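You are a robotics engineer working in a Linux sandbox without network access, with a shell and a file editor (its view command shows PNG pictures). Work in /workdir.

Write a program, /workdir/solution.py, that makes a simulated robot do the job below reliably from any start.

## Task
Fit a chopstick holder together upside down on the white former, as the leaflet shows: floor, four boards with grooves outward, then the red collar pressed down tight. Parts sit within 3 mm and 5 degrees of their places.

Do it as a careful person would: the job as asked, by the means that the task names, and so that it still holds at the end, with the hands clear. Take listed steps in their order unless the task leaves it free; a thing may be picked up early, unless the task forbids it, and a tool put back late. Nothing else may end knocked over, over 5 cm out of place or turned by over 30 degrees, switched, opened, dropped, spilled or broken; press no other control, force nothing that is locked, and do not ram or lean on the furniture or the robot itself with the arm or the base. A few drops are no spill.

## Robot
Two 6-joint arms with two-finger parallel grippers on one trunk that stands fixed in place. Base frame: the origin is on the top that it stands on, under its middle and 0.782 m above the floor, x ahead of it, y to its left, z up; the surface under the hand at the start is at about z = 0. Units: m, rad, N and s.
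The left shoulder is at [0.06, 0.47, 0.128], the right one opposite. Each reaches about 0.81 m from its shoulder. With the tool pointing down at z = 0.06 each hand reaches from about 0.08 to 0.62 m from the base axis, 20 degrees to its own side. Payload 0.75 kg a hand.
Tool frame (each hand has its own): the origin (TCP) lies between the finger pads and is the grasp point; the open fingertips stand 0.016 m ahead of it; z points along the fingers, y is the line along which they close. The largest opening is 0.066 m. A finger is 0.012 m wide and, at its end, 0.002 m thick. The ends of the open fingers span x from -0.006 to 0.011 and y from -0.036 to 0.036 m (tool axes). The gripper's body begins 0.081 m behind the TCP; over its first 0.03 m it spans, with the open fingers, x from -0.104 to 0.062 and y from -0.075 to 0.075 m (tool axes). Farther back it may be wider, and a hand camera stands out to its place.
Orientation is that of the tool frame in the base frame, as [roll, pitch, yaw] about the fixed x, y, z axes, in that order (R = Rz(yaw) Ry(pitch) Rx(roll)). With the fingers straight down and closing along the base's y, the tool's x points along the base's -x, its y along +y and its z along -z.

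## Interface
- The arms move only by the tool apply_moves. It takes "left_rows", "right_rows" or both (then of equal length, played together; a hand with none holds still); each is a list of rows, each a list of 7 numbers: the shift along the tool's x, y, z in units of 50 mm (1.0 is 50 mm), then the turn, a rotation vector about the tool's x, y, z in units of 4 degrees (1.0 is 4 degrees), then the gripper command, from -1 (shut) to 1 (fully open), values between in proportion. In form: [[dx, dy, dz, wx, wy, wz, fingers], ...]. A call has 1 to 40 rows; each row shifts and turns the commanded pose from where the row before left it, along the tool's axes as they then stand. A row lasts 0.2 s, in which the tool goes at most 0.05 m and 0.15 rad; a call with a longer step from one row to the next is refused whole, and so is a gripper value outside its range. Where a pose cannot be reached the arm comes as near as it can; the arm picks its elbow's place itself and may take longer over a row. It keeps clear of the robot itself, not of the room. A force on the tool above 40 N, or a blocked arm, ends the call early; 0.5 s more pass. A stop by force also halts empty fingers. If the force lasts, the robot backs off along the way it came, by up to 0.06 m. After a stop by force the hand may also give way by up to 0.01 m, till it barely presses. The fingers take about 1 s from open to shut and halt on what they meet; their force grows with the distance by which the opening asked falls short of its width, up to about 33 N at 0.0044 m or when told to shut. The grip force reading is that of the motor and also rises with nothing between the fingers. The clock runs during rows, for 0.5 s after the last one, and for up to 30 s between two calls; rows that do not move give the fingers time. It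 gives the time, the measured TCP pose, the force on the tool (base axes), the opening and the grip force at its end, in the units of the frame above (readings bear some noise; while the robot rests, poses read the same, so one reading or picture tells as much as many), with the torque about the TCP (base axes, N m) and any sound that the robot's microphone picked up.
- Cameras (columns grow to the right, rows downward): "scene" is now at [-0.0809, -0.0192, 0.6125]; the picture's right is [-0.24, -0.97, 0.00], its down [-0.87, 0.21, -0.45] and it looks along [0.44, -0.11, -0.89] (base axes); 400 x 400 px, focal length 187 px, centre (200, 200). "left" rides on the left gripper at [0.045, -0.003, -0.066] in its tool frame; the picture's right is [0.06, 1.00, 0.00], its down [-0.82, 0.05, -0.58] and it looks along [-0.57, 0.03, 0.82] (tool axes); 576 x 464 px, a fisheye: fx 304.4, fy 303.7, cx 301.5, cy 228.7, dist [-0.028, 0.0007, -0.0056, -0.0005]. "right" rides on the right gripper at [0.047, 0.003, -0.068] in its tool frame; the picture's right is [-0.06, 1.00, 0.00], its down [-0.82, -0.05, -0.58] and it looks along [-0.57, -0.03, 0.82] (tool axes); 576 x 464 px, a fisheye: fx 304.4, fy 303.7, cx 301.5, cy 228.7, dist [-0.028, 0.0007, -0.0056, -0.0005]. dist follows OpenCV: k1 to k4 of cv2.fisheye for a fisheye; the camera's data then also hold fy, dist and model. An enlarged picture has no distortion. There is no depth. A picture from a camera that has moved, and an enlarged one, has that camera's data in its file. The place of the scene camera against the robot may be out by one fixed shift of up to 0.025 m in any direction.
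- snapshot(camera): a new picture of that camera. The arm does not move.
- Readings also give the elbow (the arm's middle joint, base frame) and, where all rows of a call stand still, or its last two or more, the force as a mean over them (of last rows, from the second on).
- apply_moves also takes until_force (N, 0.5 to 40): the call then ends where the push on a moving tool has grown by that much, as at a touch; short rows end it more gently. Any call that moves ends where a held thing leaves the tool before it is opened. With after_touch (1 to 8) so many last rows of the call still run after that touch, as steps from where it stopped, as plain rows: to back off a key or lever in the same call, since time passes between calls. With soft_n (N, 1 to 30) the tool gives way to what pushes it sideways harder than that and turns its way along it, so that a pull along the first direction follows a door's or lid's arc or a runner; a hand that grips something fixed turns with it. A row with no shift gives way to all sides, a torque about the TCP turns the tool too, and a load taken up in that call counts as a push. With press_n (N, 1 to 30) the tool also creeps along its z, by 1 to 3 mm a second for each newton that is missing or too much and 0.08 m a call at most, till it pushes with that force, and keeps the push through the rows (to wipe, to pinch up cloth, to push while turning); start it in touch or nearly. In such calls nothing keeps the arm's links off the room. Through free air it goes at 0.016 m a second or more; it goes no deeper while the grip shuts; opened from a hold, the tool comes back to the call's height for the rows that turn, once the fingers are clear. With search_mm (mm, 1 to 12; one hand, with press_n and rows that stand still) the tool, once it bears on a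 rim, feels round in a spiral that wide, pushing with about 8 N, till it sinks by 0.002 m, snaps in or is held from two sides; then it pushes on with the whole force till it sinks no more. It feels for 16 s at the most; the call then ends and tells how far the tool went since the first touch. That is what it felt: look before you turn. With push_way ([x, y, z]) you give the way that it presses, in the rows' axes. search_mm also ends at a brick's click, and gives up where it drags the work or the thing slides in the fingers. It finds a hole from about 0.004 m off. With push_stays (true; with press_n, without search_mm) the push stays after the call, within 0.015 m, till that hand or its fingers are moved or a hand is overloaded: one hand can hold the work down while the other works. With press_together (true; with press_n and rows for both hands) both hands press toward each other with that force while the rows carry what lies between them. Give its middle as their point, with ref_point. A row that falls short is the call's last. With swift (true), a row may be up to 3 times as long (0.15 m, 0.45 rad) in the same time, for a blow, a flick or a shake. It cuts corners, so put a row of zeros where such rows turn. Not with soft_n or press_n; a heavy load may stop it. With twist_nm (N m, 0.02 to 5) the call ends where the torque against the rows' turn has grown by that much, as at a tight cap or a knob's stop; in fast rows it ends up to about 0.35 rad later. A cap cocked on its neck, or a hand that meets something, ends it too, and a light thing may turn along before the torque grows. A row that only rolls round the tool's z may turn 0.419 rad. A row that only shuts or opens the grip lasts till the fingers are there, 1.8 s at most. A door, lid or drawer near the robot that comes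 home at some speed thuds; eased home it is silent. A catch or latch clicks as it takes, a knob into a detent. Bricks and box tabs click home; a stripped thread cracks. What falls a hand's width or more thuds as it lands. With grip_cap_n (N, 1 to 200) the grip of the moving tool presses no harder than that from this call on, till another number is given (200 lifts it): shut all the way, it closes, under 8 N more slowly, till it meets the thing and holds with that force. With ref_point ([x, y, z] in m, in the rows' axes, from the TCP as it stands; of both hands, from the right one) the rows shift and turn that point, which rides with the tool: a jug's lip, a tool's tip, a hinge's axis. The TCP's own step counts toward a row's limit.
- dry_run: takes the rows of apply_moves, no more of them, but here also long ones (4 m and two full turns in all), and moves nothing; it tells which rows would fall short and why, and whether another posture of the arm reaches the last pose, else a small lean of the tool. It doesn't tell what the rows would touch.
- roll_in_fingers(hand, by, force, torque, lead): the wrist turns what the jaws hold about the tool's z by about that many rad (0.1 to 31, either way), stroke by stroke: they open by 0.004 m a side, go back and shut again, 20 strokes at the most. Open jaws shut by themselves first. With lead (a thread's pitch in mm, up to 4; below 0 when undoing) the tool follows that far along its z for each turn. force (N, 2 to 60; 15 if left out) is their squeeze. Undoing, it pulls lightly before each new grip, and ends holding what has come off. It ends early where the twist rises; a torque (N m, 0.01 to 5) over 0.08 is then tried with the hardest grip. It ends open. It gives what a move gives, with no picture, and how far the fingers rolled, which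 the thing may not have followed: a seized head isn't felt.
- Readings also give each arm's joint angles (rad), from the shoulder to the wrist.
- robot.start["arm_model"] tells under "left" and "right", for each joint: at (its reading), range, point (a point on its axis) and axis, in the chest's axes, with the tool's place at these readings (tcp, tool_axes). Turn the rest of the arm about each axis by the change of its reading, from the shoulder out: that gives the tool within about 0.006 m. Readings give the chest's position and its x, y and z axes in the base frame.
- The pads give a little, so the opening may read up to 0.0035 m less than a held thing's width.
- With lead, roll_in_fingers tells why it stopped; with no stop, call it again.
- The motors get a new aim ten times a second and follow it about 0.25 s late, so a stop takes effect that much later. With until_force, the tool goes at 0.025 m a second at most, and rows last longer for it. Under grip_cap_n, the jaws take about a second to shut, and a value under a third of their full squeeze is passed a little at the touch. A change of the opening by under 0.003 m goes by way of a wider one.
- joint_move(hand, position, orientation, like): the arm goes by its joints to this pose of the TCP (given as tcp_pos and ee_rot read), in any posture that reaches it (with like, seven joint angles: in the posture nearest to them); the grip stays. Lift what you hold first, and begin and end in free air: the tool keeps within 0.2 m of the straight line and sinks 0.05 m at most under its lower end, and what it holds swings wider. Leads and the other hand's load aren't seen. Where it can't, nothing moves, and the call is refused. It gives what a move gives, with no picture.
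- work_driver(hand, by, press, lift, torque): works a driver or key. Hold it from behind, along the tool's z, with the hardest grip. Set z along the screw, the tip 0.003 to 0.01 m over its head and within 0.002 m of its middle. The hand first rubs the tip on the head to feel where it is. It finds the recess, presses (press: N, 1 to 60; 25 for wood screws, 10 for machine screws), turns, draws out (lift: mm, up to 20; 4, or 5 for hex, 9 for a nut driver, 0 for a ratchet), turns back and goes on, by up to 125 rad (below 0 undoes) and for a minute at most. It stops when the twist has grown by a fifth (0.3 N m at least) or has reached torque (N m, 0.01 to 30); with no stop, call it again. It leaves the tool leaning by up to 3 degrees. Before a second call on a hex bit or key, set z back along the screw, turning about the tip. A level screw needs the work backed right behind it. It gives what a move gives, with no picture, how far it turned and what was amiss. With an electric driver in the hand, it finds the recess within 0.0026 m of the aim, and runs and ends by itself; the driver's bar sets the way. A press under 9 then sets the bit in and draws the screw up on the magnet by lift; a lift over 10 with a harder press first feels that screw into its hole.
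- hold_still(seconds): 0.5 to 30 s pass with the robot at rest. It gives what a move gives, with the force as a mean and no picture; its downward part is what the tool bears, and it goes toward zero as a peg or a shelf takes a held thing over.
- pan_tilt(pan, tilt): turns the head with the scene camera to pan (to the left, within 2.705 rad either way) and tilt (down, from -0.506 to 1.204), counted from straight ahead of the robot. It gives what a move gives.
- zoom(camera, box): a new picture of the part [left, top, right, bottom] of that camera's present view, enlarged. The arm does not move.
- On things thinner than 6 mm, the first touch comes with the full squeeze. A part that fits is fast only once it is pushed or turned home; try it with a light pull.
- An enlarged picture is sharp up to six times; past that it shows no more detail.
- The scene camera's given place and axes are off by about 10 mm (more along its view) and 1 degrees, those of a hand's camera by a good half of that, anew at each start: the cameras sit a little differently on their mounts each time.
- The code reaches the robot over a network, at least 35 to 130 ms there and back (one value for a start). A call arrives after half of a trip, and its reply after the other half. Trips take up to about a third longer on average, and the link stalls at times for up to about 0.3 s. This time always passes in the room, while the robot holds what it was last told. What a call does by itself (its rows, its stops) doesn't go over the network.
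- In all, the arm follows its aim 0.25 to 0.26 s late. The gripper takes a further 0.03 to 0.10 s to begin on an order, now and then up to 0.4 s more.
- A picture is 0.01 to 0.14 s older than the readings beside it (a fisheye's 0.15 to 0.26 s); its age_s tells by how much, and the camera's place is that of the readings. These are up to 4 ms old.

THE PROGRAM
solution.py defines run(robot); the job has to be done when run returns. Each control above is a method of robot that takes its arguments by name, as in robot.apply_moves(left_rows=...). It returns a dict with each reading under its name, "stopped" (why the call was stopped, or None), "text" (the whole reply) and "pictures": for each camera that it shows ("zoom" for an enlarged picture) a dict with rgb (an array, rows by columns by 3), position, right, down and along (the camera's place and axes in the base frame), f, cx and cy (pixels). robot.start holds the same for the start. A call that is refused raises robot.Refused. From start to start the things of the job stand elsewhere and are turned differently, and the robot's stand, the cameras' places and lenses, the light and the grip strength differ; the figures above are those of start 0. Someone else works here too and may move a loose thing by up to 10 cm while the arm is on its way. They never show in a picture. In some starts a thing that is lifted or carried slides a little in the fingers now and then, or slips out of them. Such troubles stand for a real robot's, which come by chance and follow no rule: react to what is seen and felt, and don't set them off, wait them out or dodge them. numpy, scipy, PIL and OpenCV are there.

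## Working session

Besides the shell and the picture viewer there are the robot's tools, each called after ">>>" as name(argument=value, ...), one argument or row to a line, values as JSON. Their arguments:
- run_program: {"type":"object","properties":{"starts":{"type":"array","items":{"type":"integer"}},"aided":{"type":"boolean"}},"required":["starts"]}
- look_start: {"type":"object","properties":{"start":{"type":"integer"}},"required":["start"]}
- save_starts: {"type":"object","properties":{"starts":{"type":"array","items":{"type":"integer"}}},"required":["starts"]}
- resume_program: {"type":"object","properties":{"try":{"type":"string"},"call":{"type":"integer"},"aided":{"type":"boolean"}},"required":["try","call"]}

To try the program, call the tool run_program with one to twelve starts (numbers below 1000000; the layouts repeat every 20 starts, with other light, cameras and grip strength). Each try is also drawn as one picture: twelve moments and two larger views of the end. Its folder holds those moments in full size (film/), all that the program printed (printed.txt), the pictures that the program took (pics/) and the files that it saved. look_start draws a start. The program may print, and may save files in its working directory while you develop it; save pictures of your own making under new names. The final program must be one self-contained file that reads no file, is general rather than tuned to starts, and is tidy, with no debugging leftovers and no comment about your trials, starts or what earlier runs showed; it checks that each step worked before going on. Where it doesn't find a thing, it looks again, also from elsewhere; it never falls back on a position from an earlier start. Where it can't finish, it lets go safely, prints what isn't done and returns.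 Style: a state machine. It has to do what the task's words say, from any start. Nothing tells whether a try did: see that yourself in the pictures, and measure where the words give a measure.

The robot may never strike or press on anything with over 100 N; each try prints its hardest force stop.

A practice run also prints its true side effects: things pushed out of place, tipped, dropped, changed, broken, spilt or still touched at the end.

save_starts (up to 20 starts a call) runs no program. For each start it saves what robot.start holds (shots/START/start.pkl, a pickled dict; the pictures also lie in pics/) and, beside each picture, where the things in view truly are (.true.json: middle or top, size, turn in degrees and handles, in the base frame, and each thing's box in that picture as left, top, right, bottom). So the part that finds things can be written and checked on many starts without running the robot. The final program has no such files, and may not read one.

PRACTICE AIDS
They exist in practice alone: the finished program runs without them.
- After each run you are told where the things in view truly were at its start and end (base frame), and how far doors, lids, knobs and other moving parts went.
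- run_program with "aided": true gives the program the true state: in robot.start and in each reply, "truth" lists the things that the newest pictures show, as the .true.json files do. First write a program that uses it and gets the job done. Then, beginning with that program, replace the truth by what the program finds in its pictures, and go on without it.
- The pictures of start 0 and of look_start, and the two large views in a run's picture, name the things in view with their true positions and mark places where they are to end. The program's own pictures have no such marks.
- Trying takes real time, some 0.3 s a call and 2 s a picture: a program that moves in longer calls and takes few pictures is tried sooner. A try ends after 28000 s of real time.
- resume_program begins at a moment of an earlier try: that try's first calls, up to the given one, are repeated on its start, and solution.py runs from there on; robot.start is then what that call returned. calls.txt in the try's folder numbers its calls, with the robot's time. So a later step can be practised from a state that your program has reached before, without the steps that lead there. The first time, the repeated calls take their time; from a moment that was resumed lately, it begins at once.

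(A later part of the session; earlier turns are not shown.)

```bash
cd /workdir && ls && wc -l src/*.py dev/*.py && cat tools/build.sh tools/sum.sh
```

```text
__pycache__
dev
pics
runs
shots
solution.py
src
start0
tools
    75 src/10_math.py
   298 src/30_vision.py
   121 src/40_shapes.py
   325 src/50_arm.py
   124 src/60_parts.py
   614 src/70_job.py
    45 dev/base0.py
    30 dev/exp_cal.py
    32 dev/exp_under.py
    42 dev/fit_fing.py
    58 dev/fit_former.py
    36 dev/fit_kin.py
    46 dev/fit_parts.py
    56 dev/geo.py
    75 dev/hooks.py
   343 dev/job_draft.py
    15 dev/kin.py
    47 dev/lib.py
    24 dev/reach.py
    16 dev/show.py
  2422 total
#!/bin/bash
# build.sh [extra files...]  -> solution.py
cd /workdir; cat src/[0-9]*.py "$@" > solution.py; python3 -m py_compile solution.py && wc -l solution.py
#!/bin/bash
# sum.sh RUNPREFIX : short account of each try
for d in /workdir/runs/$1*; do echo "== $(basename $d): $(grep '^>>' $d/out.txt | awk '{printf "%s ", $2}' | sed 's/place_//g; s/review/r/g; s/lean_board/L/g; s/hand_over/H/g; s/calibrate/C/g; s/survey/S/g; s/pick/P/g;s/press_collar/press/g;s/recover/REC/g')"
grep -E 'Trouble|SLID|^    !|INJECT|Not in place|fitted together' $d/out.txt | cut -c1-${2:-170}; grep REVIEW $d/out.txt | tail -1; tail -1 $d/out.txt; done
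```

```bash
cd /workdir && cat src/10_math.py src/30_vision.py
```

```text
"""Fits a chopstick holder together on its former: floor, four boards, collar.

Things are found by fitting edge models to enlarged pictures. Both arms are first calibrated on the
former. The right hand puts every part in its place; the left hand passes it the boards that it
cannot reach. Class Job is the state machine.
"""
from dataclasses import dataclass
from enum import Enum, auto

import cv2
import numpy as np
from scipy.spatial import ConvexHull
from scipy.spatial.transform import Rotation

MM = 1e-3
DEG = np.pi / 180
HANDS = ("left", "right")
inv = np.linalg.inv
norm = np.linalg.norm


# ---------------------------------------------------------------- poses (4 x 4 matrices)

def pose(rotation=None, position=(0, 0, 0)):
    T = np.eye(4)
    if rotation is not None:
        T[:3, :3] = rotation
    T[:3, 3] = position
    return T


def shift(x=0.0, y=0.0, z=0.0):
    return pose(position=(x, y, z))


def turn(axis, angle):
    i, j = {"x": (1, 2), "y": (2, 0), "z": (0, 1)}[axis]
    T = np.eye(4)
    T[i, i] = T[j, j] = np.cos(angle)
    T[j, i] = np.sin(angle)
    T[i, j] = -T[j, i]
    return T


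def from_twist(v):
    return pose(cv2.Rodrigues(np.array(v[3:], float))[0], v[:3])


def to_twist(T):
    return np.r_[T[:3, 3], Rotation.from_matrix(T[:3, :3]).as_rotvec()]


def apply(T, points):
    return np.asarray(points) @ T[:3, :3].T + T[:3, 3]


def yaw_of(T):
    return np.arctan2(T[1, 0] - T[0, 1], T[0, 0] + T[1, 1])


def tilt_of(T):
    return np.arccos(np.clip(T[2, 2], -1, 1))


def wrap(angle, period=2 * np.pi):
    return (angle + period / 2) % period - period / 2


def apart(A, B):
    return norm(A[:3, 3] - B[:3, 3])


def spread(mm, degrees):
    """Standard deviations of a pose along and about its own axes."""
    return np.r_[np.ones(3) * mm * MM, np.ones(3) * degrees * DEG]


# ---------------------------------------------------------------- fitting edge models to pictures

def half_spaces(corners):
    return np.unique(np.round(ConvexHull(corners).equations, 8), axis=0)


class Shape:
    """A thing's edges and dark lines as sample points, and its volume as convex pieces."""

    def __init__(self, edges, lines=(), pieces=(), spacing=2 * MM):
        points, ways, dark, owner = [], [], [], []
        for k, (a, b) in enumerate(np.array(list(edges) + list(lines), float)):
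            count = max(1, round(norm(b - a) / spacing))
            for s in (np.arange(count) + 0.5) / count:
                points.append(a + s * (b - a))
                ways.append((b - a) / count)
                dark.append(k >= len(edges))
                owner.append(k)
        self.points, self.ways = np.array(points), np.array(ways)
        self.dark, self.owner = np.array(dark), np.array(owner)
        self.pieces = [np.array(p, float) for p in pieces]
        self.planes = [half_spaces(p) for p in self.pieces]
        self.middle = (self.points.min(0) + self.points.max(0)) / 2

    def hides(self, points, eye, margin=-0.2 * MM):
        """Which of the points (in this shape's frame) the shape covers, seen from the eye."""
        hidden = np.zeros(len(points), bool)
        for planes in self.planes:
            a = points @ planes[:, :3].T + planes[:, 3] - margin
            b = planes[:, :3] @ eye + planes[:, 3] - margin
            t = a / np.where(a == b, 1e-12, a - b)
            enter = np.where((a > 0) & (b <= 0), t, 0).max(1)
            leave = np.where((a <= 0) & (b > 0), t, 1).min(1)
            hidden |= ~((a > 0) & (b > 0)).any(1) & (enter < leave)
        return hidden

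    def distance(self, points):
        """About how near the nearest of the points (in this shape's frame) comes; below 0 inside."""
        return min((points @ planes[:, :3].T + planes[:, 3]).max(1).min() for planes in self.planes)

    def gap(self, T, others):
        """The room between this shape, at this pose, and the nearest of the (shape, pose) pairs."""
        return min(min(self.distance(apply(inv(T) @ P, other.points)),
                       other.distance(apply(inv(P) @ T, self.points))) for other, P in others)


class Fit:
    """Where a shape was found: its pose, the share of its edges that match, and the pose's weight."""

    def __init__(self, view, in_camera, support, information):
        self.view, self.in_camera = view, in_camera
        self.support, self.information = support, information

    @property
    def pose(self):
        return self.view.pose @ self.in_camera


def best(fits):
    return max(fits, key=lambda fit: fit.support)


class View:
    """A pinhole picture with the camera's pose."""

    BINS = 8

    def __init__(self, picture, camera_pose, camera="scene", joints=None):
        self.camera, self.joints = camera, joints
        self.rgb = np.asarray(picture["rgb"], np.uint8)
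        self.f = picture["f"]
        self.centre = np.array([picture["cx"], picture["cy"]]) - 0.5
        self.pose = camera_pose
        self.size = np.array(self.rgb.shape[1::-1])
        self.masked = np.zeros(self.rgb.shape[:2], np.uint8)
        self.smooth = cv2.GaussianBlur(self.rgb.astype(np.float32), (0, 0), 1.0)
        self._edges = None
        self._maps = {}

    def pixels(self, in_camera):
        return in_camera[..., :2] / np.maximum(in_camera[..., 2:], 1e-3) * self.f + self.centre

    def project(self, points):
        return self.pixels(apply(inv(self.pose), points))

    def on_level(self, pixels, z):
        """The points at height z that the pixels show."""
        pixels = np.atleast_2d(pixels)
        rays = np.c_[(pixels - self.centre) / self.f, np.ones(len(pixels))] @ self.pose[:3, :3].T
        return self.pose[:3, 3] + rays * (z - self.pose[2, 3]) / np.minimum(rays[:, 2:], -1e-3)

    def mask(self, corners, margin=5):
        """Leave out the part of the picture that a convex body covers."""
        hull = cv2.convexHull(np.clip(self.project(corners), -3e4, 3e4).astype(np.int32))
        cv2.fillConvexPoly(self.masked, hull, 1)
        cv2.polylines(self.masked, [hull], True, 1, 2 * margin)
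        self._edges, self._maps = None, {}

    def free(self, pixels):
        inside = ((pixels > 4) & (pixels < self.size - 5)).all(-1)
        u = np.clip(pixels, 0, self.size - 1).astype(int)
        return inside & (self.masked[u[..., 1], u[..., 0]] == 0)

    def colours(self, points):
        u = np.clip(self.project(points).round(), 0, self.size - 1).astype(int)
        return self.smooth[u[:, 1], u[:, 0]] + 1

    def edge_maps(self, reach):
        """For each edge direction, how strong an edge lies within reach of a pixel (half size)."""
        if self._edges is None:
            tone = np.log(self.smooth + 30)
            gx, gy = cv2.Sobel(tone, -1, 1, 0), cv2.Sobel(tone, -1, 0, 1)
            xx, yy, xy = (cv2.GaussianBlur(cv2.transform(a, np.ones((1, 3))), (0, 0), 1.0)[::2, ::2]
                          for a in (gx * gx, gy * gy, gx * gy))
            power = np.hypot(xx - yy, 2 * xy)
            angle = 0.5 * np.arctan2(2 * xy, xx - yy)
            strength = power / (0.7 * cv2.dilate(power, np.ones((3, 3))) + 0.3 * power
                                + max(8 * np.median(power), 0.01))
            self._edges = []
            for k in range(self.BINS):
                off = np.abs(wrap(angle - k * np.pi / self.BINS, np.pi))
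                layer = (strength * np.clip((26 * DEG - off) / (12 * DEG), 0, 1)).astype(np.float32)
                layer[self.masked[::2, ::2] > 0] = 0.2
                layer[[0, -1]] = layer[:, [0, -1]] = 0.2
                self._edges.append(layer)
        if reach not in self._maps:
            width = 2 * int(reach / 4) + 1
            self._maps[reach] = np.array([
                cv2.GaussianBlur(cv2.dilate(layer, np.ones((width, width))), (0, 0), reach / 4)
                for layer in self._edges])
        return self._maps[reach]

    def normals(self, T, points, ways):
        u = self.pixels(apply(T, points))
        along = self.pixels(apply(T, points + ways)) - u
        length = np.maximum(norm(along, axis=1), 1e-6)
        return u, np.c_[-along[:, 1], along[:, 0]] / length[:, None], length

    def jacobian(self, T, points, normals):
        """How far each point moves across its edge, in pixels, for a twist of the shape."""
        c = apply(T, points)
        g = np.c_[normals, -(normals * c[:, :2]).sum(1) / c[:, 2]] * self.f / c[:, 2:] @ T[:3, :3]
        return np.c_[g, np.cross(points, g)]

    def visible(self, shape, T, others, most, anywhere=False):
        """Indices of about evenly spaced sample points that the camera can see."""
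        eye = inv(T)[:3, 3]
        u, _, length = self.normals(T, shape.points, shape.ways)
        index = np.flatnonzero(self.free(u) | anywhere)
        index = index[~shape.hides(shape.points[index], eye)]
        for other, other_pose in others:
            M = inv(other_pose) @ self.pose @ T
            index = index[~other.hides(apply(M, shape.points[index]), apply(M, eye), 0.0)]
        run = np.cumsum(length[index])
        if len(index) == 0:
            return index
        marks = np.linspace(0, run[-1], int(min(most, run[-1] / 4)) + 2)[1:-1]
        return index[np.unique(np.searchsorted(run, marks))]

    def search(self, shape, T, sigma, pivot, others):
        """Random search, coarse to fine, for the poses whose edges lie best on the picture's."""
        index = self.visible(shape, T, others, 130)
        if len(index) < 12:
            return []
        rng = np.random.default_rng(0)
        T = T @ shift(*pivot)
        points, ways = shape.points[index] - pivot, shape.ways[index]
        J = self.jacobian(T, points, self.normals(T, points, ways)[1]) * sigma
        gain, axes = np.linalg.eigh(J.T @ J / len(J))
        gain = np.maximum(gain, 0)
        both = np.r_[points, points + ways].T.astype(np.float32)

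        def score(x, reach):
            R = T[:3, :3] @ Rotation.from_rotvec(x[:, 3:] * sigma[3:]).as_matrix()
            c = (R.reshape(-1, 3).astype(np.float32) @ both).reshape(len(x), 3, -1)
            c += apply(T, x[:, :3] * sigma[:3])[:, :, None].astype(np.float32)
            p = c[:, :2] * (np.float32(self.f / 2) / np.maximum(c[:, 2:], np.float32(1e-3)))
            u, along = p[..., :len(points)], p[..., len(points):] - p[..., :len(points)]
            k = np.rint(np.arctan2(along[:, 0], -along[:, 1]) * (self.BINS / np.pi)).astype(np.int32)
            maps = self.edge_maps(reach)
            col = np.clip(u[:, 0] + np.float32(self.centre[0] / 2 + 0.5), 0, maps.shape[2] - 1)
            row = np.clip(u[:, 1] + np.float32(self.centre[1] / 2 + 0.5), 0, maps.shape[1] - 1)
            hits = maps[k % self.BINS, row.astype(np.int32), col.astype(np.int32)]
            return hits.mean(1) - 0.003 * (x ** 2).sum(1)

        reaches = [r for r in (24, 16, 10) if r < 0.6 * np.sqrt(gain.sum())] + [6, 6, 4, 3, 2]
        count = int(np.clip(40 * np.prod(np.sqrt(1 + 6 * gain / reaches[0] ** 2)), 600, 8000))
        x = rng.normal(size=(count, 6))
        x[0] = 0
        merit = score(x, reaches[0])
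        for reach, keep in zip(reaches, np.geomspace(60, 6, len(reaches)).astype(int)):
            x = x[np.argsort(-merit)[:keep]]
            for size in (0.3, 0.15):
                steps = rng.normal(size=(keep, 24, 6)) / np.sqrt(4 + gain / (size * reach) ** 2) @ axes.T
                steps[:, 0] = 0
                tried = x[:, None] + steps
                merits = score(tried.reshape(-1, 6), reach).reshape(keep, -1)
                x, merit = tried[np.arange(keep), merits.argmax(1)], merits.max(1)
        return [T @ from_twist(v * sigma) @ shift(*-pivot) for v in x[np.argsort(-merit)[:3]]]

    def edge_offsets(self, u, normals, dark, reach):
        """The distance from each pixel, across its edge, to the likeliest edge, and its contrast."""
        k = np.arange(-reach - 4, reach + 5, dtype=np.float32)
        along = np.c_[normals[:, 1], -normals[:, 0]]
        profile = 0
        for side in (-3, -1.5, 0, 1.5, 3):
            grid = ((u + side * along)[:, None] + normals[:, None] * k[:, None]).astype(np.float32)
            profile = profile + cv2.remap(self.smooth, grid, None, cv2.INTER_LINEAR,
                                          borderMode=cv2.BORDER_REPLICATE) / 5
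        grey = profile.mean(2)
        step = norm(profile[:, 4:-2] - profile[:, 2:-4], axis=2)
        dip = np.maximum((grey[:, 6:] + grey[:, :-6]) / 2 - grey[:, 3:-3], 0)
        g = np.where(dark[:, None], 1.5 * dip, step)
        a, b, c = g[:, :-2], g[:, 1:-1], g[:, 2:]
        contrast = b / (grey[:, 4:-4] + 30)
        liking = contrast / (contrast + 0.06) * np.exp(-0.5 * (k[4:-4] / reach / 0.7) ** 2)
        liking = liking * ((b >= a) & (b >= c))
        best = np.arange(len(u)), liking.argmax(1)
        a, b, c = a[best], b[best], c[best]
        offsets = k[4:-4][best[1]] + np.clip((a - c) / np.minimum(2 * (a - 2 * b + c), -1e-6), -1, 1)
        return offsets, contrast[best] * (liking[best] > 0)

    def refine(self, shape, T, expected, sigma, pivot, others):
        """Robust least squares on sub-pixel edges."""
        to_pivot = np.eye(6)
        to_pivot[:3, 3:] = np.cross(pivot, np.eye(3))
        prior = to_pivot / sigma[:, None]
        for reach, scale in ((5, 2.0), (4, 1.4), (3, 1.0), (3, 0.8), (3, 0.8)):
            index = self.visible(shape, T, others, 400)
            if len(index) < 12:
                return Fit(self, T, 0.0, np.zeros((6, 6)))
            points = shape.points[index]
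            u, normals, _ = self.normals(T, points, shape.ways[index])
            offsets, contrast = self.edge_offsets(u, normals, shape.dark[index], reach)
            trust = np.clip(contrast / 0.025 - 0.4, 0, 1)
            J = self.jacobian(T, points, normals)
            away = to_twist(shift(*-pivot) @ inv(expected) @ T @ shift(*pivot)) / sigma
            step = np.zeros(6)
            for _ in range(4):
                weight = trust / (1 + ((offsets - J @ step) / scale) ** 2) ** 2
                information = J.T @ (J * weight[:, None]) / 2
                step = np.linalg.solve(information + prior.T @ prior,
                                       J.T @ (weight * offsets) / 2 - prior.T @ away)
            T = T @ from_twist(step)
        support = np.mean(trust * np.exp(-0.5 * (offsets - J @ step) ** 2))
        return Fit(self, T, support, information)

    def find(self, shape, expected, sigma, others=(), pivot=None):
        """Fit the shape near its expected pose; others are (shape, pose) that may cover it."""
        pivot = shape.middle if pivot is None else np.array(pivot, float)
        expected = inv(self.pose) @ expected
        starts = self.search(shape, expected, sigma, pivot, others) + [expected]
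        return best(self.refine(shape, T, expected, sigma, pivot, others) for T in starts)

    def shows_lines(self, shape, T, others=()):
        """Whether the shape's dark lines are where this pose has them."""
        T = inv(self.pose) @ T
        index = self.visible(shape, T, others, 400)
        index = index[shape.dark[index]]
        if len(index) == 0:
            return False
        u, normals, _ = self.normals(T, shape.points[index], shape.ways[index])
        offsets, contrast = self.edge_offsets(u, normals, shape.dark[index], 3)
        return np.mean((contrast > 0.08) & (np.abs(offsets) < 2)) > 0.5

    def scan(self, shape, resting, yaws, count=4, step=5 * MM):
        """Likely poses of a shape that rests anywhere in the picture, at any of these yaws."""
        found = []
        tile = self.size[0] / 3
        for corner in np.ndindex(3, 3):
            level = apply(resting, shape.middle)
            middle = self.on_level((np.array(corner) + 0.5) * tile, level[2])[0]
            pitch = step * self.f / norm(middle - self.pose[:3, 3])
            if pitch < 1.5:
                continue
            grid = np.mgrid[0:tile:pitch, 0:tile:pitch].reshape(2, -1).T + np.array(corner) * tile
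            spots = self.on_level(grid, level[2])
            moves = ((spots - middle) @ self.pose[:3, :3]).astype(np.float32)
            maps = self.edge_maps(min((4, 6, 10, 16, 24), key=lambda reach: abs(reach - 1.4 * pitch)))
            for yaw in yaws:
                turned = turn("z", yaw) @ shift(*-level) @ resting
                T = inv(self.pose) @ shift(*middle) @ turned
                index = self.visible(shape, T, (), 70, anywhere=True)
                u, normals, _ = self.normals(T, shape.points[index], shape.ways[index])
                if len(index) < 12 or np.linalg.eigvalsh(np.cov(u.T))[0] < (1.3 * pitch) ** 2:
                    continue
                k = np.rint(np.arctan2(normals[:, 1], normals[:, 0]) * self.BINS / np.pi).astype(int)
                u = self.pixels(apply(T, shape.points[index]).astype(np.float32) + moves[:, None])
                u = np.clip(u / 2 + 0.5, 0, maps.shape[1] - 1).astype(np.int32)
                merit = maps[k % self.BINS, u[..., 1], u[..., 0]].sum(1) / max(len(index), 30)
                found += [(merit[i], spots[i], shift(*spots[i]) @ turned) for i in np.argsort(-merit)[:12]]
        kept = []
        for _, spot, T in sorted(found, key=lambda entry: -entry[0]):
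            if len(kept) < count and all(norm(spot - other) > 25 * MM for other, _ in kept):
                kept.append((spot, T))
        return [T for _, T in kept]
```

```bash
cd /workdir && cat src/40_shapes.py src/50_arm.py
```

```text
# ---------------------------------------------------------------- the things, in their own frames

TRAY_TOP = 9 * MM
PEDESTAL_TOP = 25 * MM
PLATE_TOP = 14 * MM
FORMER_TOP = 114 * MM
COLLAR_HEIGHT = 18 * MM
BOARD_THICKNESS = 5.5 * MM
TAPER = 6 / 118
FINGERTIP = np.array([3.4, 0, 16]) * MM
WIDEST = 66 * MM


def square(half, z):
    return np.array([[half, half, z], [-half, half, z], [-half, -half, z], [half, -half, z]]) * MM


def ring(corners):
    return list(zip(corners, np.roll(corners, -1, axis=0)))


def frame_walls(section):
    """The four mitred walls of a square frame with this cross section (half width, z)."""
    wall = np.array([[r, side * r, z] for r, z in section for side in (-1, 1)]) * MM
    return [apply(turn("z", k * np.pi / 2), wall) for k in range(4)]


def circle(radius, z):
    angles = np.arange(12) * np.pi / 6
    return np.c_[radius * np.cos(angles), radius * np.sin(angles), np.full(12, z)] * MM


def block(xs, ys, zs):
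    return np.array([[x, y, z] for x in xs for y in ys for z in zs]) * MM


def solid(pieces):
    """A shape that is only kept clear of, never looked for."""
    edges = [piece[[face[k - 1], face[k]]] for piece in pieces for face in ConvexHull(piece).simplices
             for k in range(3)]
    return Shape(edges, pieces=pieces, spacing=10 * MM)


def former_shape():
    foot, top, plate = square(29.55, 14), square(24.45, 114), square(64.7, 13.3)
    edges = ring(plate) + ring(square(46.25, 24)) + ring(square(39.15, 24))
    edges += ring(top) + list(zip(foot, top)) + ring(circle(2.3, 119))
    pieces = [np.r_[foot, top], np.r_[square(64.7, 0), plate]]
    return Shape(edges, pieces=pieces + frame_walls([(35.6, 14), (46.25, 14), (46.25, 24), (39.15, 24)]))


def floor_shape():
    bottom, top = square(23.9, 0), square(23.9, 5)
    return Shape(ring(top) + ring(bottom) + ring(circle(4.2, 5)), pieces=[np.r_[bottom, top]])


def board_shape(half):
    """A side board standing on its wide end: z up, grooves toward +x; half is that end's, in mm."""
    def width(z):
        return half - TAPER * z

    def face(side, outline):
        return np.c_[np.full(len(outline), side * BOARD_THICKNESS / 2), np.array(outline) * MM]

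    def mirrored(outline):
        return [(-y, z) for y, z in reversed(outline)]

    right = [(half, 0), (width(118), 118), (16.05, 118), (13.15, 109)]
    front, back = (face(side, right + mirrored(right)) for side in (1, -1))
    edges = ring(front)[:-1] + ring(back)[:-1] + list(zip(front, back))[1:-1]
    grooves = [face(1, [(width(z) - 1, z), (1 - width(z), z)]) for z in (22.5, 38.7, 75.3, 91.5)]
    body = [(half, 0), (width(109), 109)]
    leg = [(width(109), 109), (width(118), 118), (16.05, 118), (13.15, 109), (16, 90)]
    pieces = [np.r_[face(1, p), face(-1, p)] for p in (body + mirrored(body), leg, mirrored(leg))]
    return Shape(edges, grooves, pieces)


def collar_shape():
    section = [(44.45, 18), (33.85, 18), (32.4, 16.5), (32.4, 1.5), (33.85, 0), (44.45, 0)]
    edges = [edge for r, z in section for edge in ring(square(r, z))]
    pieces = frame_walls(section)
    for side in (1, -1):
        top, bottom = (np.array([[44.5, 10.8, z], [74.3, 10.8, z], [74.3, -10.8, z], [44.5, -10.8, z]])
                       * (side, 1, 1) * MM for z in (16.9, 1.2))
        edges += ring(top)[:3] + ring(bottom)[:3]
        pieces.append(np.r_[top, bottom])
    return Shape(edges, pieces=pieces)


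def finger_shape(opening):
    """Both fingers in the tool frame, with the outline that their own camera sees."""
    edges, pieces = [], []
    for side in (1, -1):
        corners = np.array([[8.4, 0.07, 16], [-1.6, 0.07, 16], [-14.0, 3.44, -19], [8.4, 1.58, 16],
                            [14.2, 15.1, -14], [-1.6, 1.6, 16], [-24, 6, -47], [-24, 25, -47],
                            [21, 4, -47], [21, 30, -47]]) * MM
        corners[:, 1] = side * (corners[:, 1] + opening / 2)
        edges += [corners[[0, 1]], corners[[1, 2]], corners[[3, 4]]]
        pieces.append(corners)
    return Shape(edges, pieces=pieces, spacing=0.7 * MM)


def hand_shape(opening):
    """The whole gripper in the tool frame: fingers, their roots, rail, camera blocks and wrist."""
    half = opening / 2 / MM
    pieces = [block((-24, 21), (side * (half + 4), side * (half + 36)), (-81, -47)) for side in (1, -1)]
    pieces += [block((-34, 34), (-104, 104), (-115, -78)), block((-106, -60), (-26, 26), (-128, -80)),
               block((30, 63), (-20, 20), (-112, -73)), block((-45, 45), (-45, 45), (-230, -115))]
    return solid(finger_shape(opening).pieces + pieces)


FORMER = former_shape()
FLOOR = floor_shape()
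NARROW = board_shape(29.5)
WIDE = board_shape(35.0)
COLLAR = collar_shape()
RACK = solid([block((-11, 11), (-42, 42), (0, 18))])
TRUNK = solid([block((-30, 30), (-30, 30), (0, 600))])
HAND = hand_shape(WIDEST)


# ---------------------------------------------------------------- the arms

DOWN = pose(np.diag([-1.0, 1.0, -1.0]))
CLEAR_HEIGHT = 0.15


class Trouble(Exception):
    """A step did not work out."""


class Linkage:
    """One arm's geometry: waist, shoulder, elbow and a roll-pitch-roll wrist."""

    WRIST_RANGE = np.array([2.1, 2.12, 2.95])

    def __init__(self, model, chest):
        points = np.array(model["point"])
        self.shoulder = points[1] + chest
        self.upper = norm(points[3] - points[1])
        self.fore = norm(points[5] - points[3])
        self.hand = norm(model["tcp"] - points[5])

    def frames(self, q):
        """Elbow, wrist and tool poses."""
        elbow = shift(*self.shoulder) @ turn("z", q[0]) @ turn("y", q[1]) @ shift(z=self.upper)
        wrist = elbow @ turn("y", q[2]) @ shift(z=self.fore) @ turn("z", q[3])
        return elbow, wrist, wrist @ turn("y", q[4]) @ turn("z", q[5]) @ shift(z=self.hand)

    def forward(self, q):
        return self.frames(q)[2]

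    def joints(self, T):
        w = T[:3, 3] - self.hand * T[:3, 2] - self.shoulder
        waist = np.arctan2(w[1], w[0])
        bend = (w @ w - self.upper ** 2 - self.fore ** 2) / (2 * self.upper * self.fore)
        elbow = np.arccos(np.clip(bend, -1, np.cos(0.08)))
        shoulder = np.arctan2(np.hypot(w[0], w[1]), w[2]) - np.arctan2(
            self.fore * np.sin(elbow), self.upper + self.fore * np.cos(elbow))
        M = (turn("z", waist) @ turn("y", shoulder + elbow)).T @ T
        return np.array([waist, shoulder, elbow, np.arctan2(M[1, 2], M[0, 2]),
                         np.arccos(np.clip(M[2, 2], -1, 1)), np.arctan2(M[2, 1], -M[2, 0])])

    def allows(self, q):
        return 0.2 < q[2] < 2.7 and q[1] < 1.38 and q[4] > 0.3 and (np.abs(q[3:]) < self.WRIST_RANGE).all()

    def gravity(self, q):
        """Roughly, the torques (N m) that the arm's own weight puts on its joints."""
        elbow, wrist, tool = self.frames(q)
        hand = apply(tool, (-0.015, 0, -0.11))
        e, w = elbow[:3, 3], wrist[:3, 3]
        at_wrist = 7 * (hand - w)
        at_elbow = at_wrist + 11 * (w - e)
        at_shoulder = at_elbow + 19 * (e - self.shoulder)
        levers = np.array([at_shoulder, at_elbow, at_wrist, at_wrist, at_wrist])
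        axes = np.array([elbow[:3, 1], elbow[:3, 1], wrist[:3, 2], wrist[:3, 1], tool[:3, 2]])
        return np.r_[0, levers[:, 0] * axes[:, 1] - levers[:, 1] * axes[:, 0]]


class Calibration:
    """Joint offsets, sag, camera mounts and the former's pose, from sightings of it and of the fingers."""

    PARTS = {"left": slice(0, 18), "right": slice(18, 36), "scene": slice(36, 42), "former": slice(42, 48)}

    def __init__(self, linkages, mounts, scene):
        self.linkages, self.mounts = linkages, dict(mounts, scene=scene)
        arm = np.r_[np.array([1, 1, 1, 3, 3, 5]) * DEG, np.array([0.01, 1, 1, 8, 8, 8]) * 1e-3,
                    spread([4, 4, 9], 0.8)]
        self.sigma = np.r_[arm, arm, spread(18, 1.2), spread([100, 100, 0.7], [0.1, 0.1, 20])]
        self.x = np.zeros(48)
        self.first_former = np.eye(4)
        self.sightings = []

    def joint_error(self, hand, q):
        x = self.x[self.PARTS[hand]]
        return x[:6] + x[6:12] * self.linkages[hand].gravity(q)

    def tool(self, hand, q):
        return self.linkages[hand].forward(q + self.joint_error(hand, q))

    def mount(self, camera):
        return self.mounts[camera] @ from_twist(self.x[self.PARTS[camera]][-6:])

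    def camera(self, camera, q):
        return self.mount(camera) if camera == "scene" else self.tool(camera, q) @ self.mount(camera)

    @property
    def former(self):
        return self.first_former @ from_twist(self.x[self.PARTS["former"]])

    def set_former(self, T):
        """Begin anew with a former that stands about there."""
        self.first_former = T
        self.x[self.PARTS["former"]] = 0
        self.sightings = [s for s in self.sightings if s["thing"] != "former"]

    def add(self, thing, fit):
        slack = spread(0.15, 0.15) if thing == "fingers" else spread(0.25, 0.1)
        covariance = inv(fit.information + np.diag(spread(50, 20) ** -2)) + np.diag(slack ** 2)
        self.sightings.append({"thing": thing, "camera": fit.view.camera, "q": fit.view.joints, "at": None,
                               "seen": fit.in_camera, "weight": np.linalg.cholesky(inv(covariance)).T})
        self.solve()

    def miss(self, s):
        if s["thing"] == "fingers":
            expected = inv(self.mount(s["camera"]))
        else:
            expected = inv(self.camera(s["camera"], s["q"])) @ self.former
        return s["weight"] @ to_twist(inv(s["seen"]) @ expected)

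    def linearise(self, s):
        s["at"], s["miss"], s["slope"] = self.x.copy(), self.miss(s), np.zeros((6, len(self.x)))
        for i in np.r_[self.PARTS[s["camera"]], self.PARTS["former"]]:
            self.x[i] += 1e-6
            s["slope"][:, i] = (self.miss(s) - s["miss"]) / 1e-6
            self.x[i] -= 1e-6

    def solve(self):
        for _ in range(8):
            normal, pull = np.diag(self.sigma ** -2), -self.x / self.sigma ** 2
            for s in self.sightings:
                fresh = s["at"] is None
                if fresh or np.abs(self.x - s["at"]).max() > 0.004:
                    self.linearise(s)
                miss = s["miss"] + s["slope"] @ (self.x - s["at"])
                weight = 1.0 if fresh else 1 / (1 + miss @ miss / 36)
                normal += weight * s["slope"].T @ s["slope"]
                pull -= weight * s["slope"].T @ miss
            self.x += np.linalg.solve(normal, pull)


class Arm:
    """Moves one hand to true poses, making up for joint offsets and friction."""

    def __init__(self, rig, name, linkage):
        self.rig, self.name, self.linkage = rig, name, linkage
        self.aim = self.read_pose()
        self.fingers = WIDEST
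        self.load = None
        self.lag_up = np.array([3.0, 8.5, 7.5, 3.0, 4.0, 3.0]) * 1e-3
        self.lag_down = np.array([-2.0, -15.0, -7.0, -3.5, -4.5, -3.0]) * 1e-3

    def reading(self, key):
        return self.rig.state[f"{self.name}_{key}"]

    def read_pose(self):
        return pose(Rotation.from_euler("xyz", self.reading("ee_rot")).as_matrix(), self.reading("tcp_pos"))

    @property
    def joints(self):
        return self.linkage.joints(self.read_pose())

    @property
    def pose(self):
        return self.rig.calibration.tool(self.name, self.joints)

    @property
    def opening(self):
        return self.reading("opening")

    @property
    def load_pose(self):
        return self.pose @ self.load.in_hand

    def joints_for(self, T):
        """The joint readings at which the tool truly has this pose."""
        q = self.linkage.joints(T)
        error = self.rig.calibration.joint_error
        return q - error(self.name, q - error(self.name, q))

    def reaches(self, *poses):
        return all(self.linkage.allows(self.joints_for(T)) for T in poses)

    def line(self, A, B, step):
        """Poses along the straight way, rolled in the direction that the wrist has room for."""
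        M = inv(A) @ B
        roll = yaw_of(M)
        swing = to_twist(M @ turn("z", -roll))[3:]
        ways = []
        for roll in (roll, roll - np.sign(roll) * 2 * np.pi):
            count = int(max(norm(M[:3, 3]) / step, (norm(swing) + abs(roll)) / 0.12)) + 1
            poses = [A @ from_twist(s * np.r_[M[:3, 3], swing]) @ turn("z", s * roll)
                     for s in np.arange(count + 1) / count]
            ways.append(poses[1:])
            if np.abs(np.diff([wrap(self.joints_for(T)) for T in poses], axis=0)).max() < 2:
                return ways[-1]
        return ways[0]

    def send(self, aims, rest=1, **options):
        """Play commanded poses as rows; a stop is trouble."""
        rows, fingers = [], float(np.clip(2 * self.fingers / WIDEST - 1, -1, 1))
        for aim in aims:
            v = to_twist(inv(self.aim) @ aim)
            count = int(max(norm(v[:3]) / 0.048, norm(v[3:]) / 0.145)) + 1
            for left in range(count, 0, -1):
                v = to_twist(inv(self.aim) @ aim) / left
                self.aim = self.aim @ from_twist(v)
                rows.append(np.r_[v[:3] / 0.05, v[3:] / (4 * DEG), fingers].tolist())
        rows += [[0.0] * 6 + [fingers]] * rest
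        for first in range(0, len(rows), 40):
            reply = self.rig.robot.apply_moves(**{f"{self.name}_rows": rows[first:first + 40]}, **options)
            self.rig.state = reply
            if reply["stopped"] or "commanded pose is now" in reply["text"]:
                self.aim = self.read_pose()
                raise Trouble(reply["stopped"] or f"the {self.name} arm fell short")

    def move(self, *goals, step=25 * MM, rest=1, **options):
        """Go through the poses in straight lines, each joint's command leading it by its friction."""
        q, here, aims = self.joints, self.pose, []
        lead = np.clip(self.linkage.joints(self.aim) - q, self.lag_down, self.lag_up)
        for goal in goals:
            for T in self.line(here, goal, step):
                wanted = self.joints_for(T)
                lead = np.clip(lead + 3 * wrap(wanted - q), self.lag_down, self.lag_up)
                aims.append(self.linkage.forward(wanted + lead))
                q = wanted
            here = goal
        self.send(aims, rest, **options)
        surprise = np.clip(wrap(q - self.joints), -0.008, 0.008)
        for lag in (self.lag_up, self.lag_down):
            lag += 0.2 * surprise * (lead == lag)
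        self.lag_up = np.maximum(self.lag_up, self.lag_down + 0.002)

    def off(self, goal, points):
        """The largest miss of these tool points: sideways, or half the one in height."""
        miss = apply(self.pose, points) - apply(goal, points)
        return max(norm(miss[:, :2], axis=1).max(), np.abs(miss[:, 2]).max() / 2)

    def settle(self, goal, points=(FINGERTIP,), within=0.7 * MM, tries=10):
        """Nudge the joints till these tool points are where the goal has them."""
        wanted = self.joints_for(goal)
        for tried in range(tries):
            if self.off(goal, points) < within * (1 + tried / tries):
                return
            q = self.joints
            lead = np.clip(self.linkage.joints(self.aim) - q, self.lag_down - 0.012, self.lag_up + 0.012)
            lead = np.clip(lead + wrap(wanted - q) * (2, 4, 3, 0.5, 0.5, 0.5),
                           np.minimum(lead, self.lag_down + 0.002), np.maximum(lead, self.lag_up - 0.002))
            self.send([self.linkage.forward(wanted + lead)])

    def grip(self, opening):
        self.fingers = opening
        self.send([], rest=3)

    def raised(self, T):
        """The pose, lifted till the hand and its load pass over everything on the bench."""
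        points = np.concatenate(HAND.pieces)
        if self.load:
            points = np.r_[points, apply(self.load.in_hand, self.load.shape.points)]
        return shift(z=max(0, CLEAR_HEIGHT - apply(T, points)[:, 2].min())) @ T

    def travel(self, goal):
        """Straight up, across at a safe height, straight down."""
        start = self.raised(self.pose)
        self.move(start, *map(self.raised, self.line(start, self.raised(goal), 0.04)), goal, step=0.042)
        if self.off(goal, [FINGERTIP]) > 0.02:
            raise Trouble(f"the {self.name} hand did not get there")

    def rise(self, height, step=10 * MM):
        self.move(shift(z=height) @ self.pose, step=step)

    def holding(self, T):
        """The tool's pose that gives the load this one."""
        return T @ inv(self.load.in_hand)

    def carry(self, *poses, **options):
        self.move(*map(self.holding, poses), **options)

    def bring(self, T, points):
        """Carry the load to a pose nearby, with care for these points of it."""
        self.carry(T, step=8 * MM)
        self.settle(self.holding(T), apply(self.load.in_hand, points), 0.6 * MM)


class Rig:
    """The robot: its arms, its cameras and what is known of their errors."""

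    def __init__(self, robot):
        self.robot, self.state = robot, robot.start
        self.lenses = robot.start["pictures"]
        chest = np.array(robot.start["chest position"])
        linkages = {hand: Linkage(robot.start["arm_model"][hand], chest) for hand in HANDS}
        self.arms = {hand: Arm(self, hand, linkages[hand]) for hand in HANDS}
        mounts = {hand: inv(self.arms[hand].read_pose()) @ self.stated_pose(self.lenses[hand]) for hand in HANDS}
        self.calibration = Calibration(linkages, mounts, self.stated_pose(self.lenses["scene"]))

    @staticmethod
    def stated_pose(picture):
        u, _, v = np.linalg.svd(np.c_[picture["right"], picture["down"], picture["along"]])
        return pose(u @ v, picture["position"])

    def box(self, camera, in_camera, margin):
        """The square of the camera's whole view that holds the points and a margin (rad) round them."""
        lens = self.lenses[camera]
        side = np.maximum(norm(in_camera[:, :2], axis=1, keepdims=True), 1e-9)
        angle = np.minimum(np.arctan2(side, in_camera[:, 2:]), 1.2)
        radius = angle if lens.get("model") == "fisheye" else np.tan(angle)
        size = np.array(lens["rgb"].shape[1::-1])
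        u = np.clip(in_camera[:, :2] / side * radius * lens["f"] + (lens["cx"], lens["cy"]), 0, size)
        half = np.clip(np.ptp(u, axis=0).max() / 2 + margin * lens["f"], size[0] / 12, 0.4 * size[1])
        middle = np.clip((u.min(0) + u.max(0)) / 2, half, size - half)
        return np.r_[middle - half, middle + half].round().tolist()

    def look(self, camera, points, margin=0.06):
        """An enlarged picture of these points, with the camera's true pose."""
        arm = self.arms.get(camera)
        expected = self.calibration.camera(camera, arm and arm.joints)
        box = self.box(camera, apply(inv(expected), np.atleast_2d(points)), margin)
        picture = self.robot.zoom(camera=camera, box=box)["pictures"]["zoom"]
        q = arm and arm.linkage.joints(self.stated_pose(picture) @ inv(self.calibration.mounts[camera]))
        return View(picture, self.calibration.camera(camera, q), camera, q)

    def tool_in(self, view):
        """The pose of the hand that took the picture."""
        return view.pose @ inv(self.calibration.mount(view.camera))

    def mask_fingers(self, view):
        for piece in finger_shape(self.arms[view.camera].opening).pieces:
            view.mask(apply(self.tool_in(view), piece))
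        return view

    def learn(self, thing, fit):
        self.calibration.add(thing, fit)
        fit.view.pose = self.calibration.camera(fit.view.camera, fit.view.joints)
```

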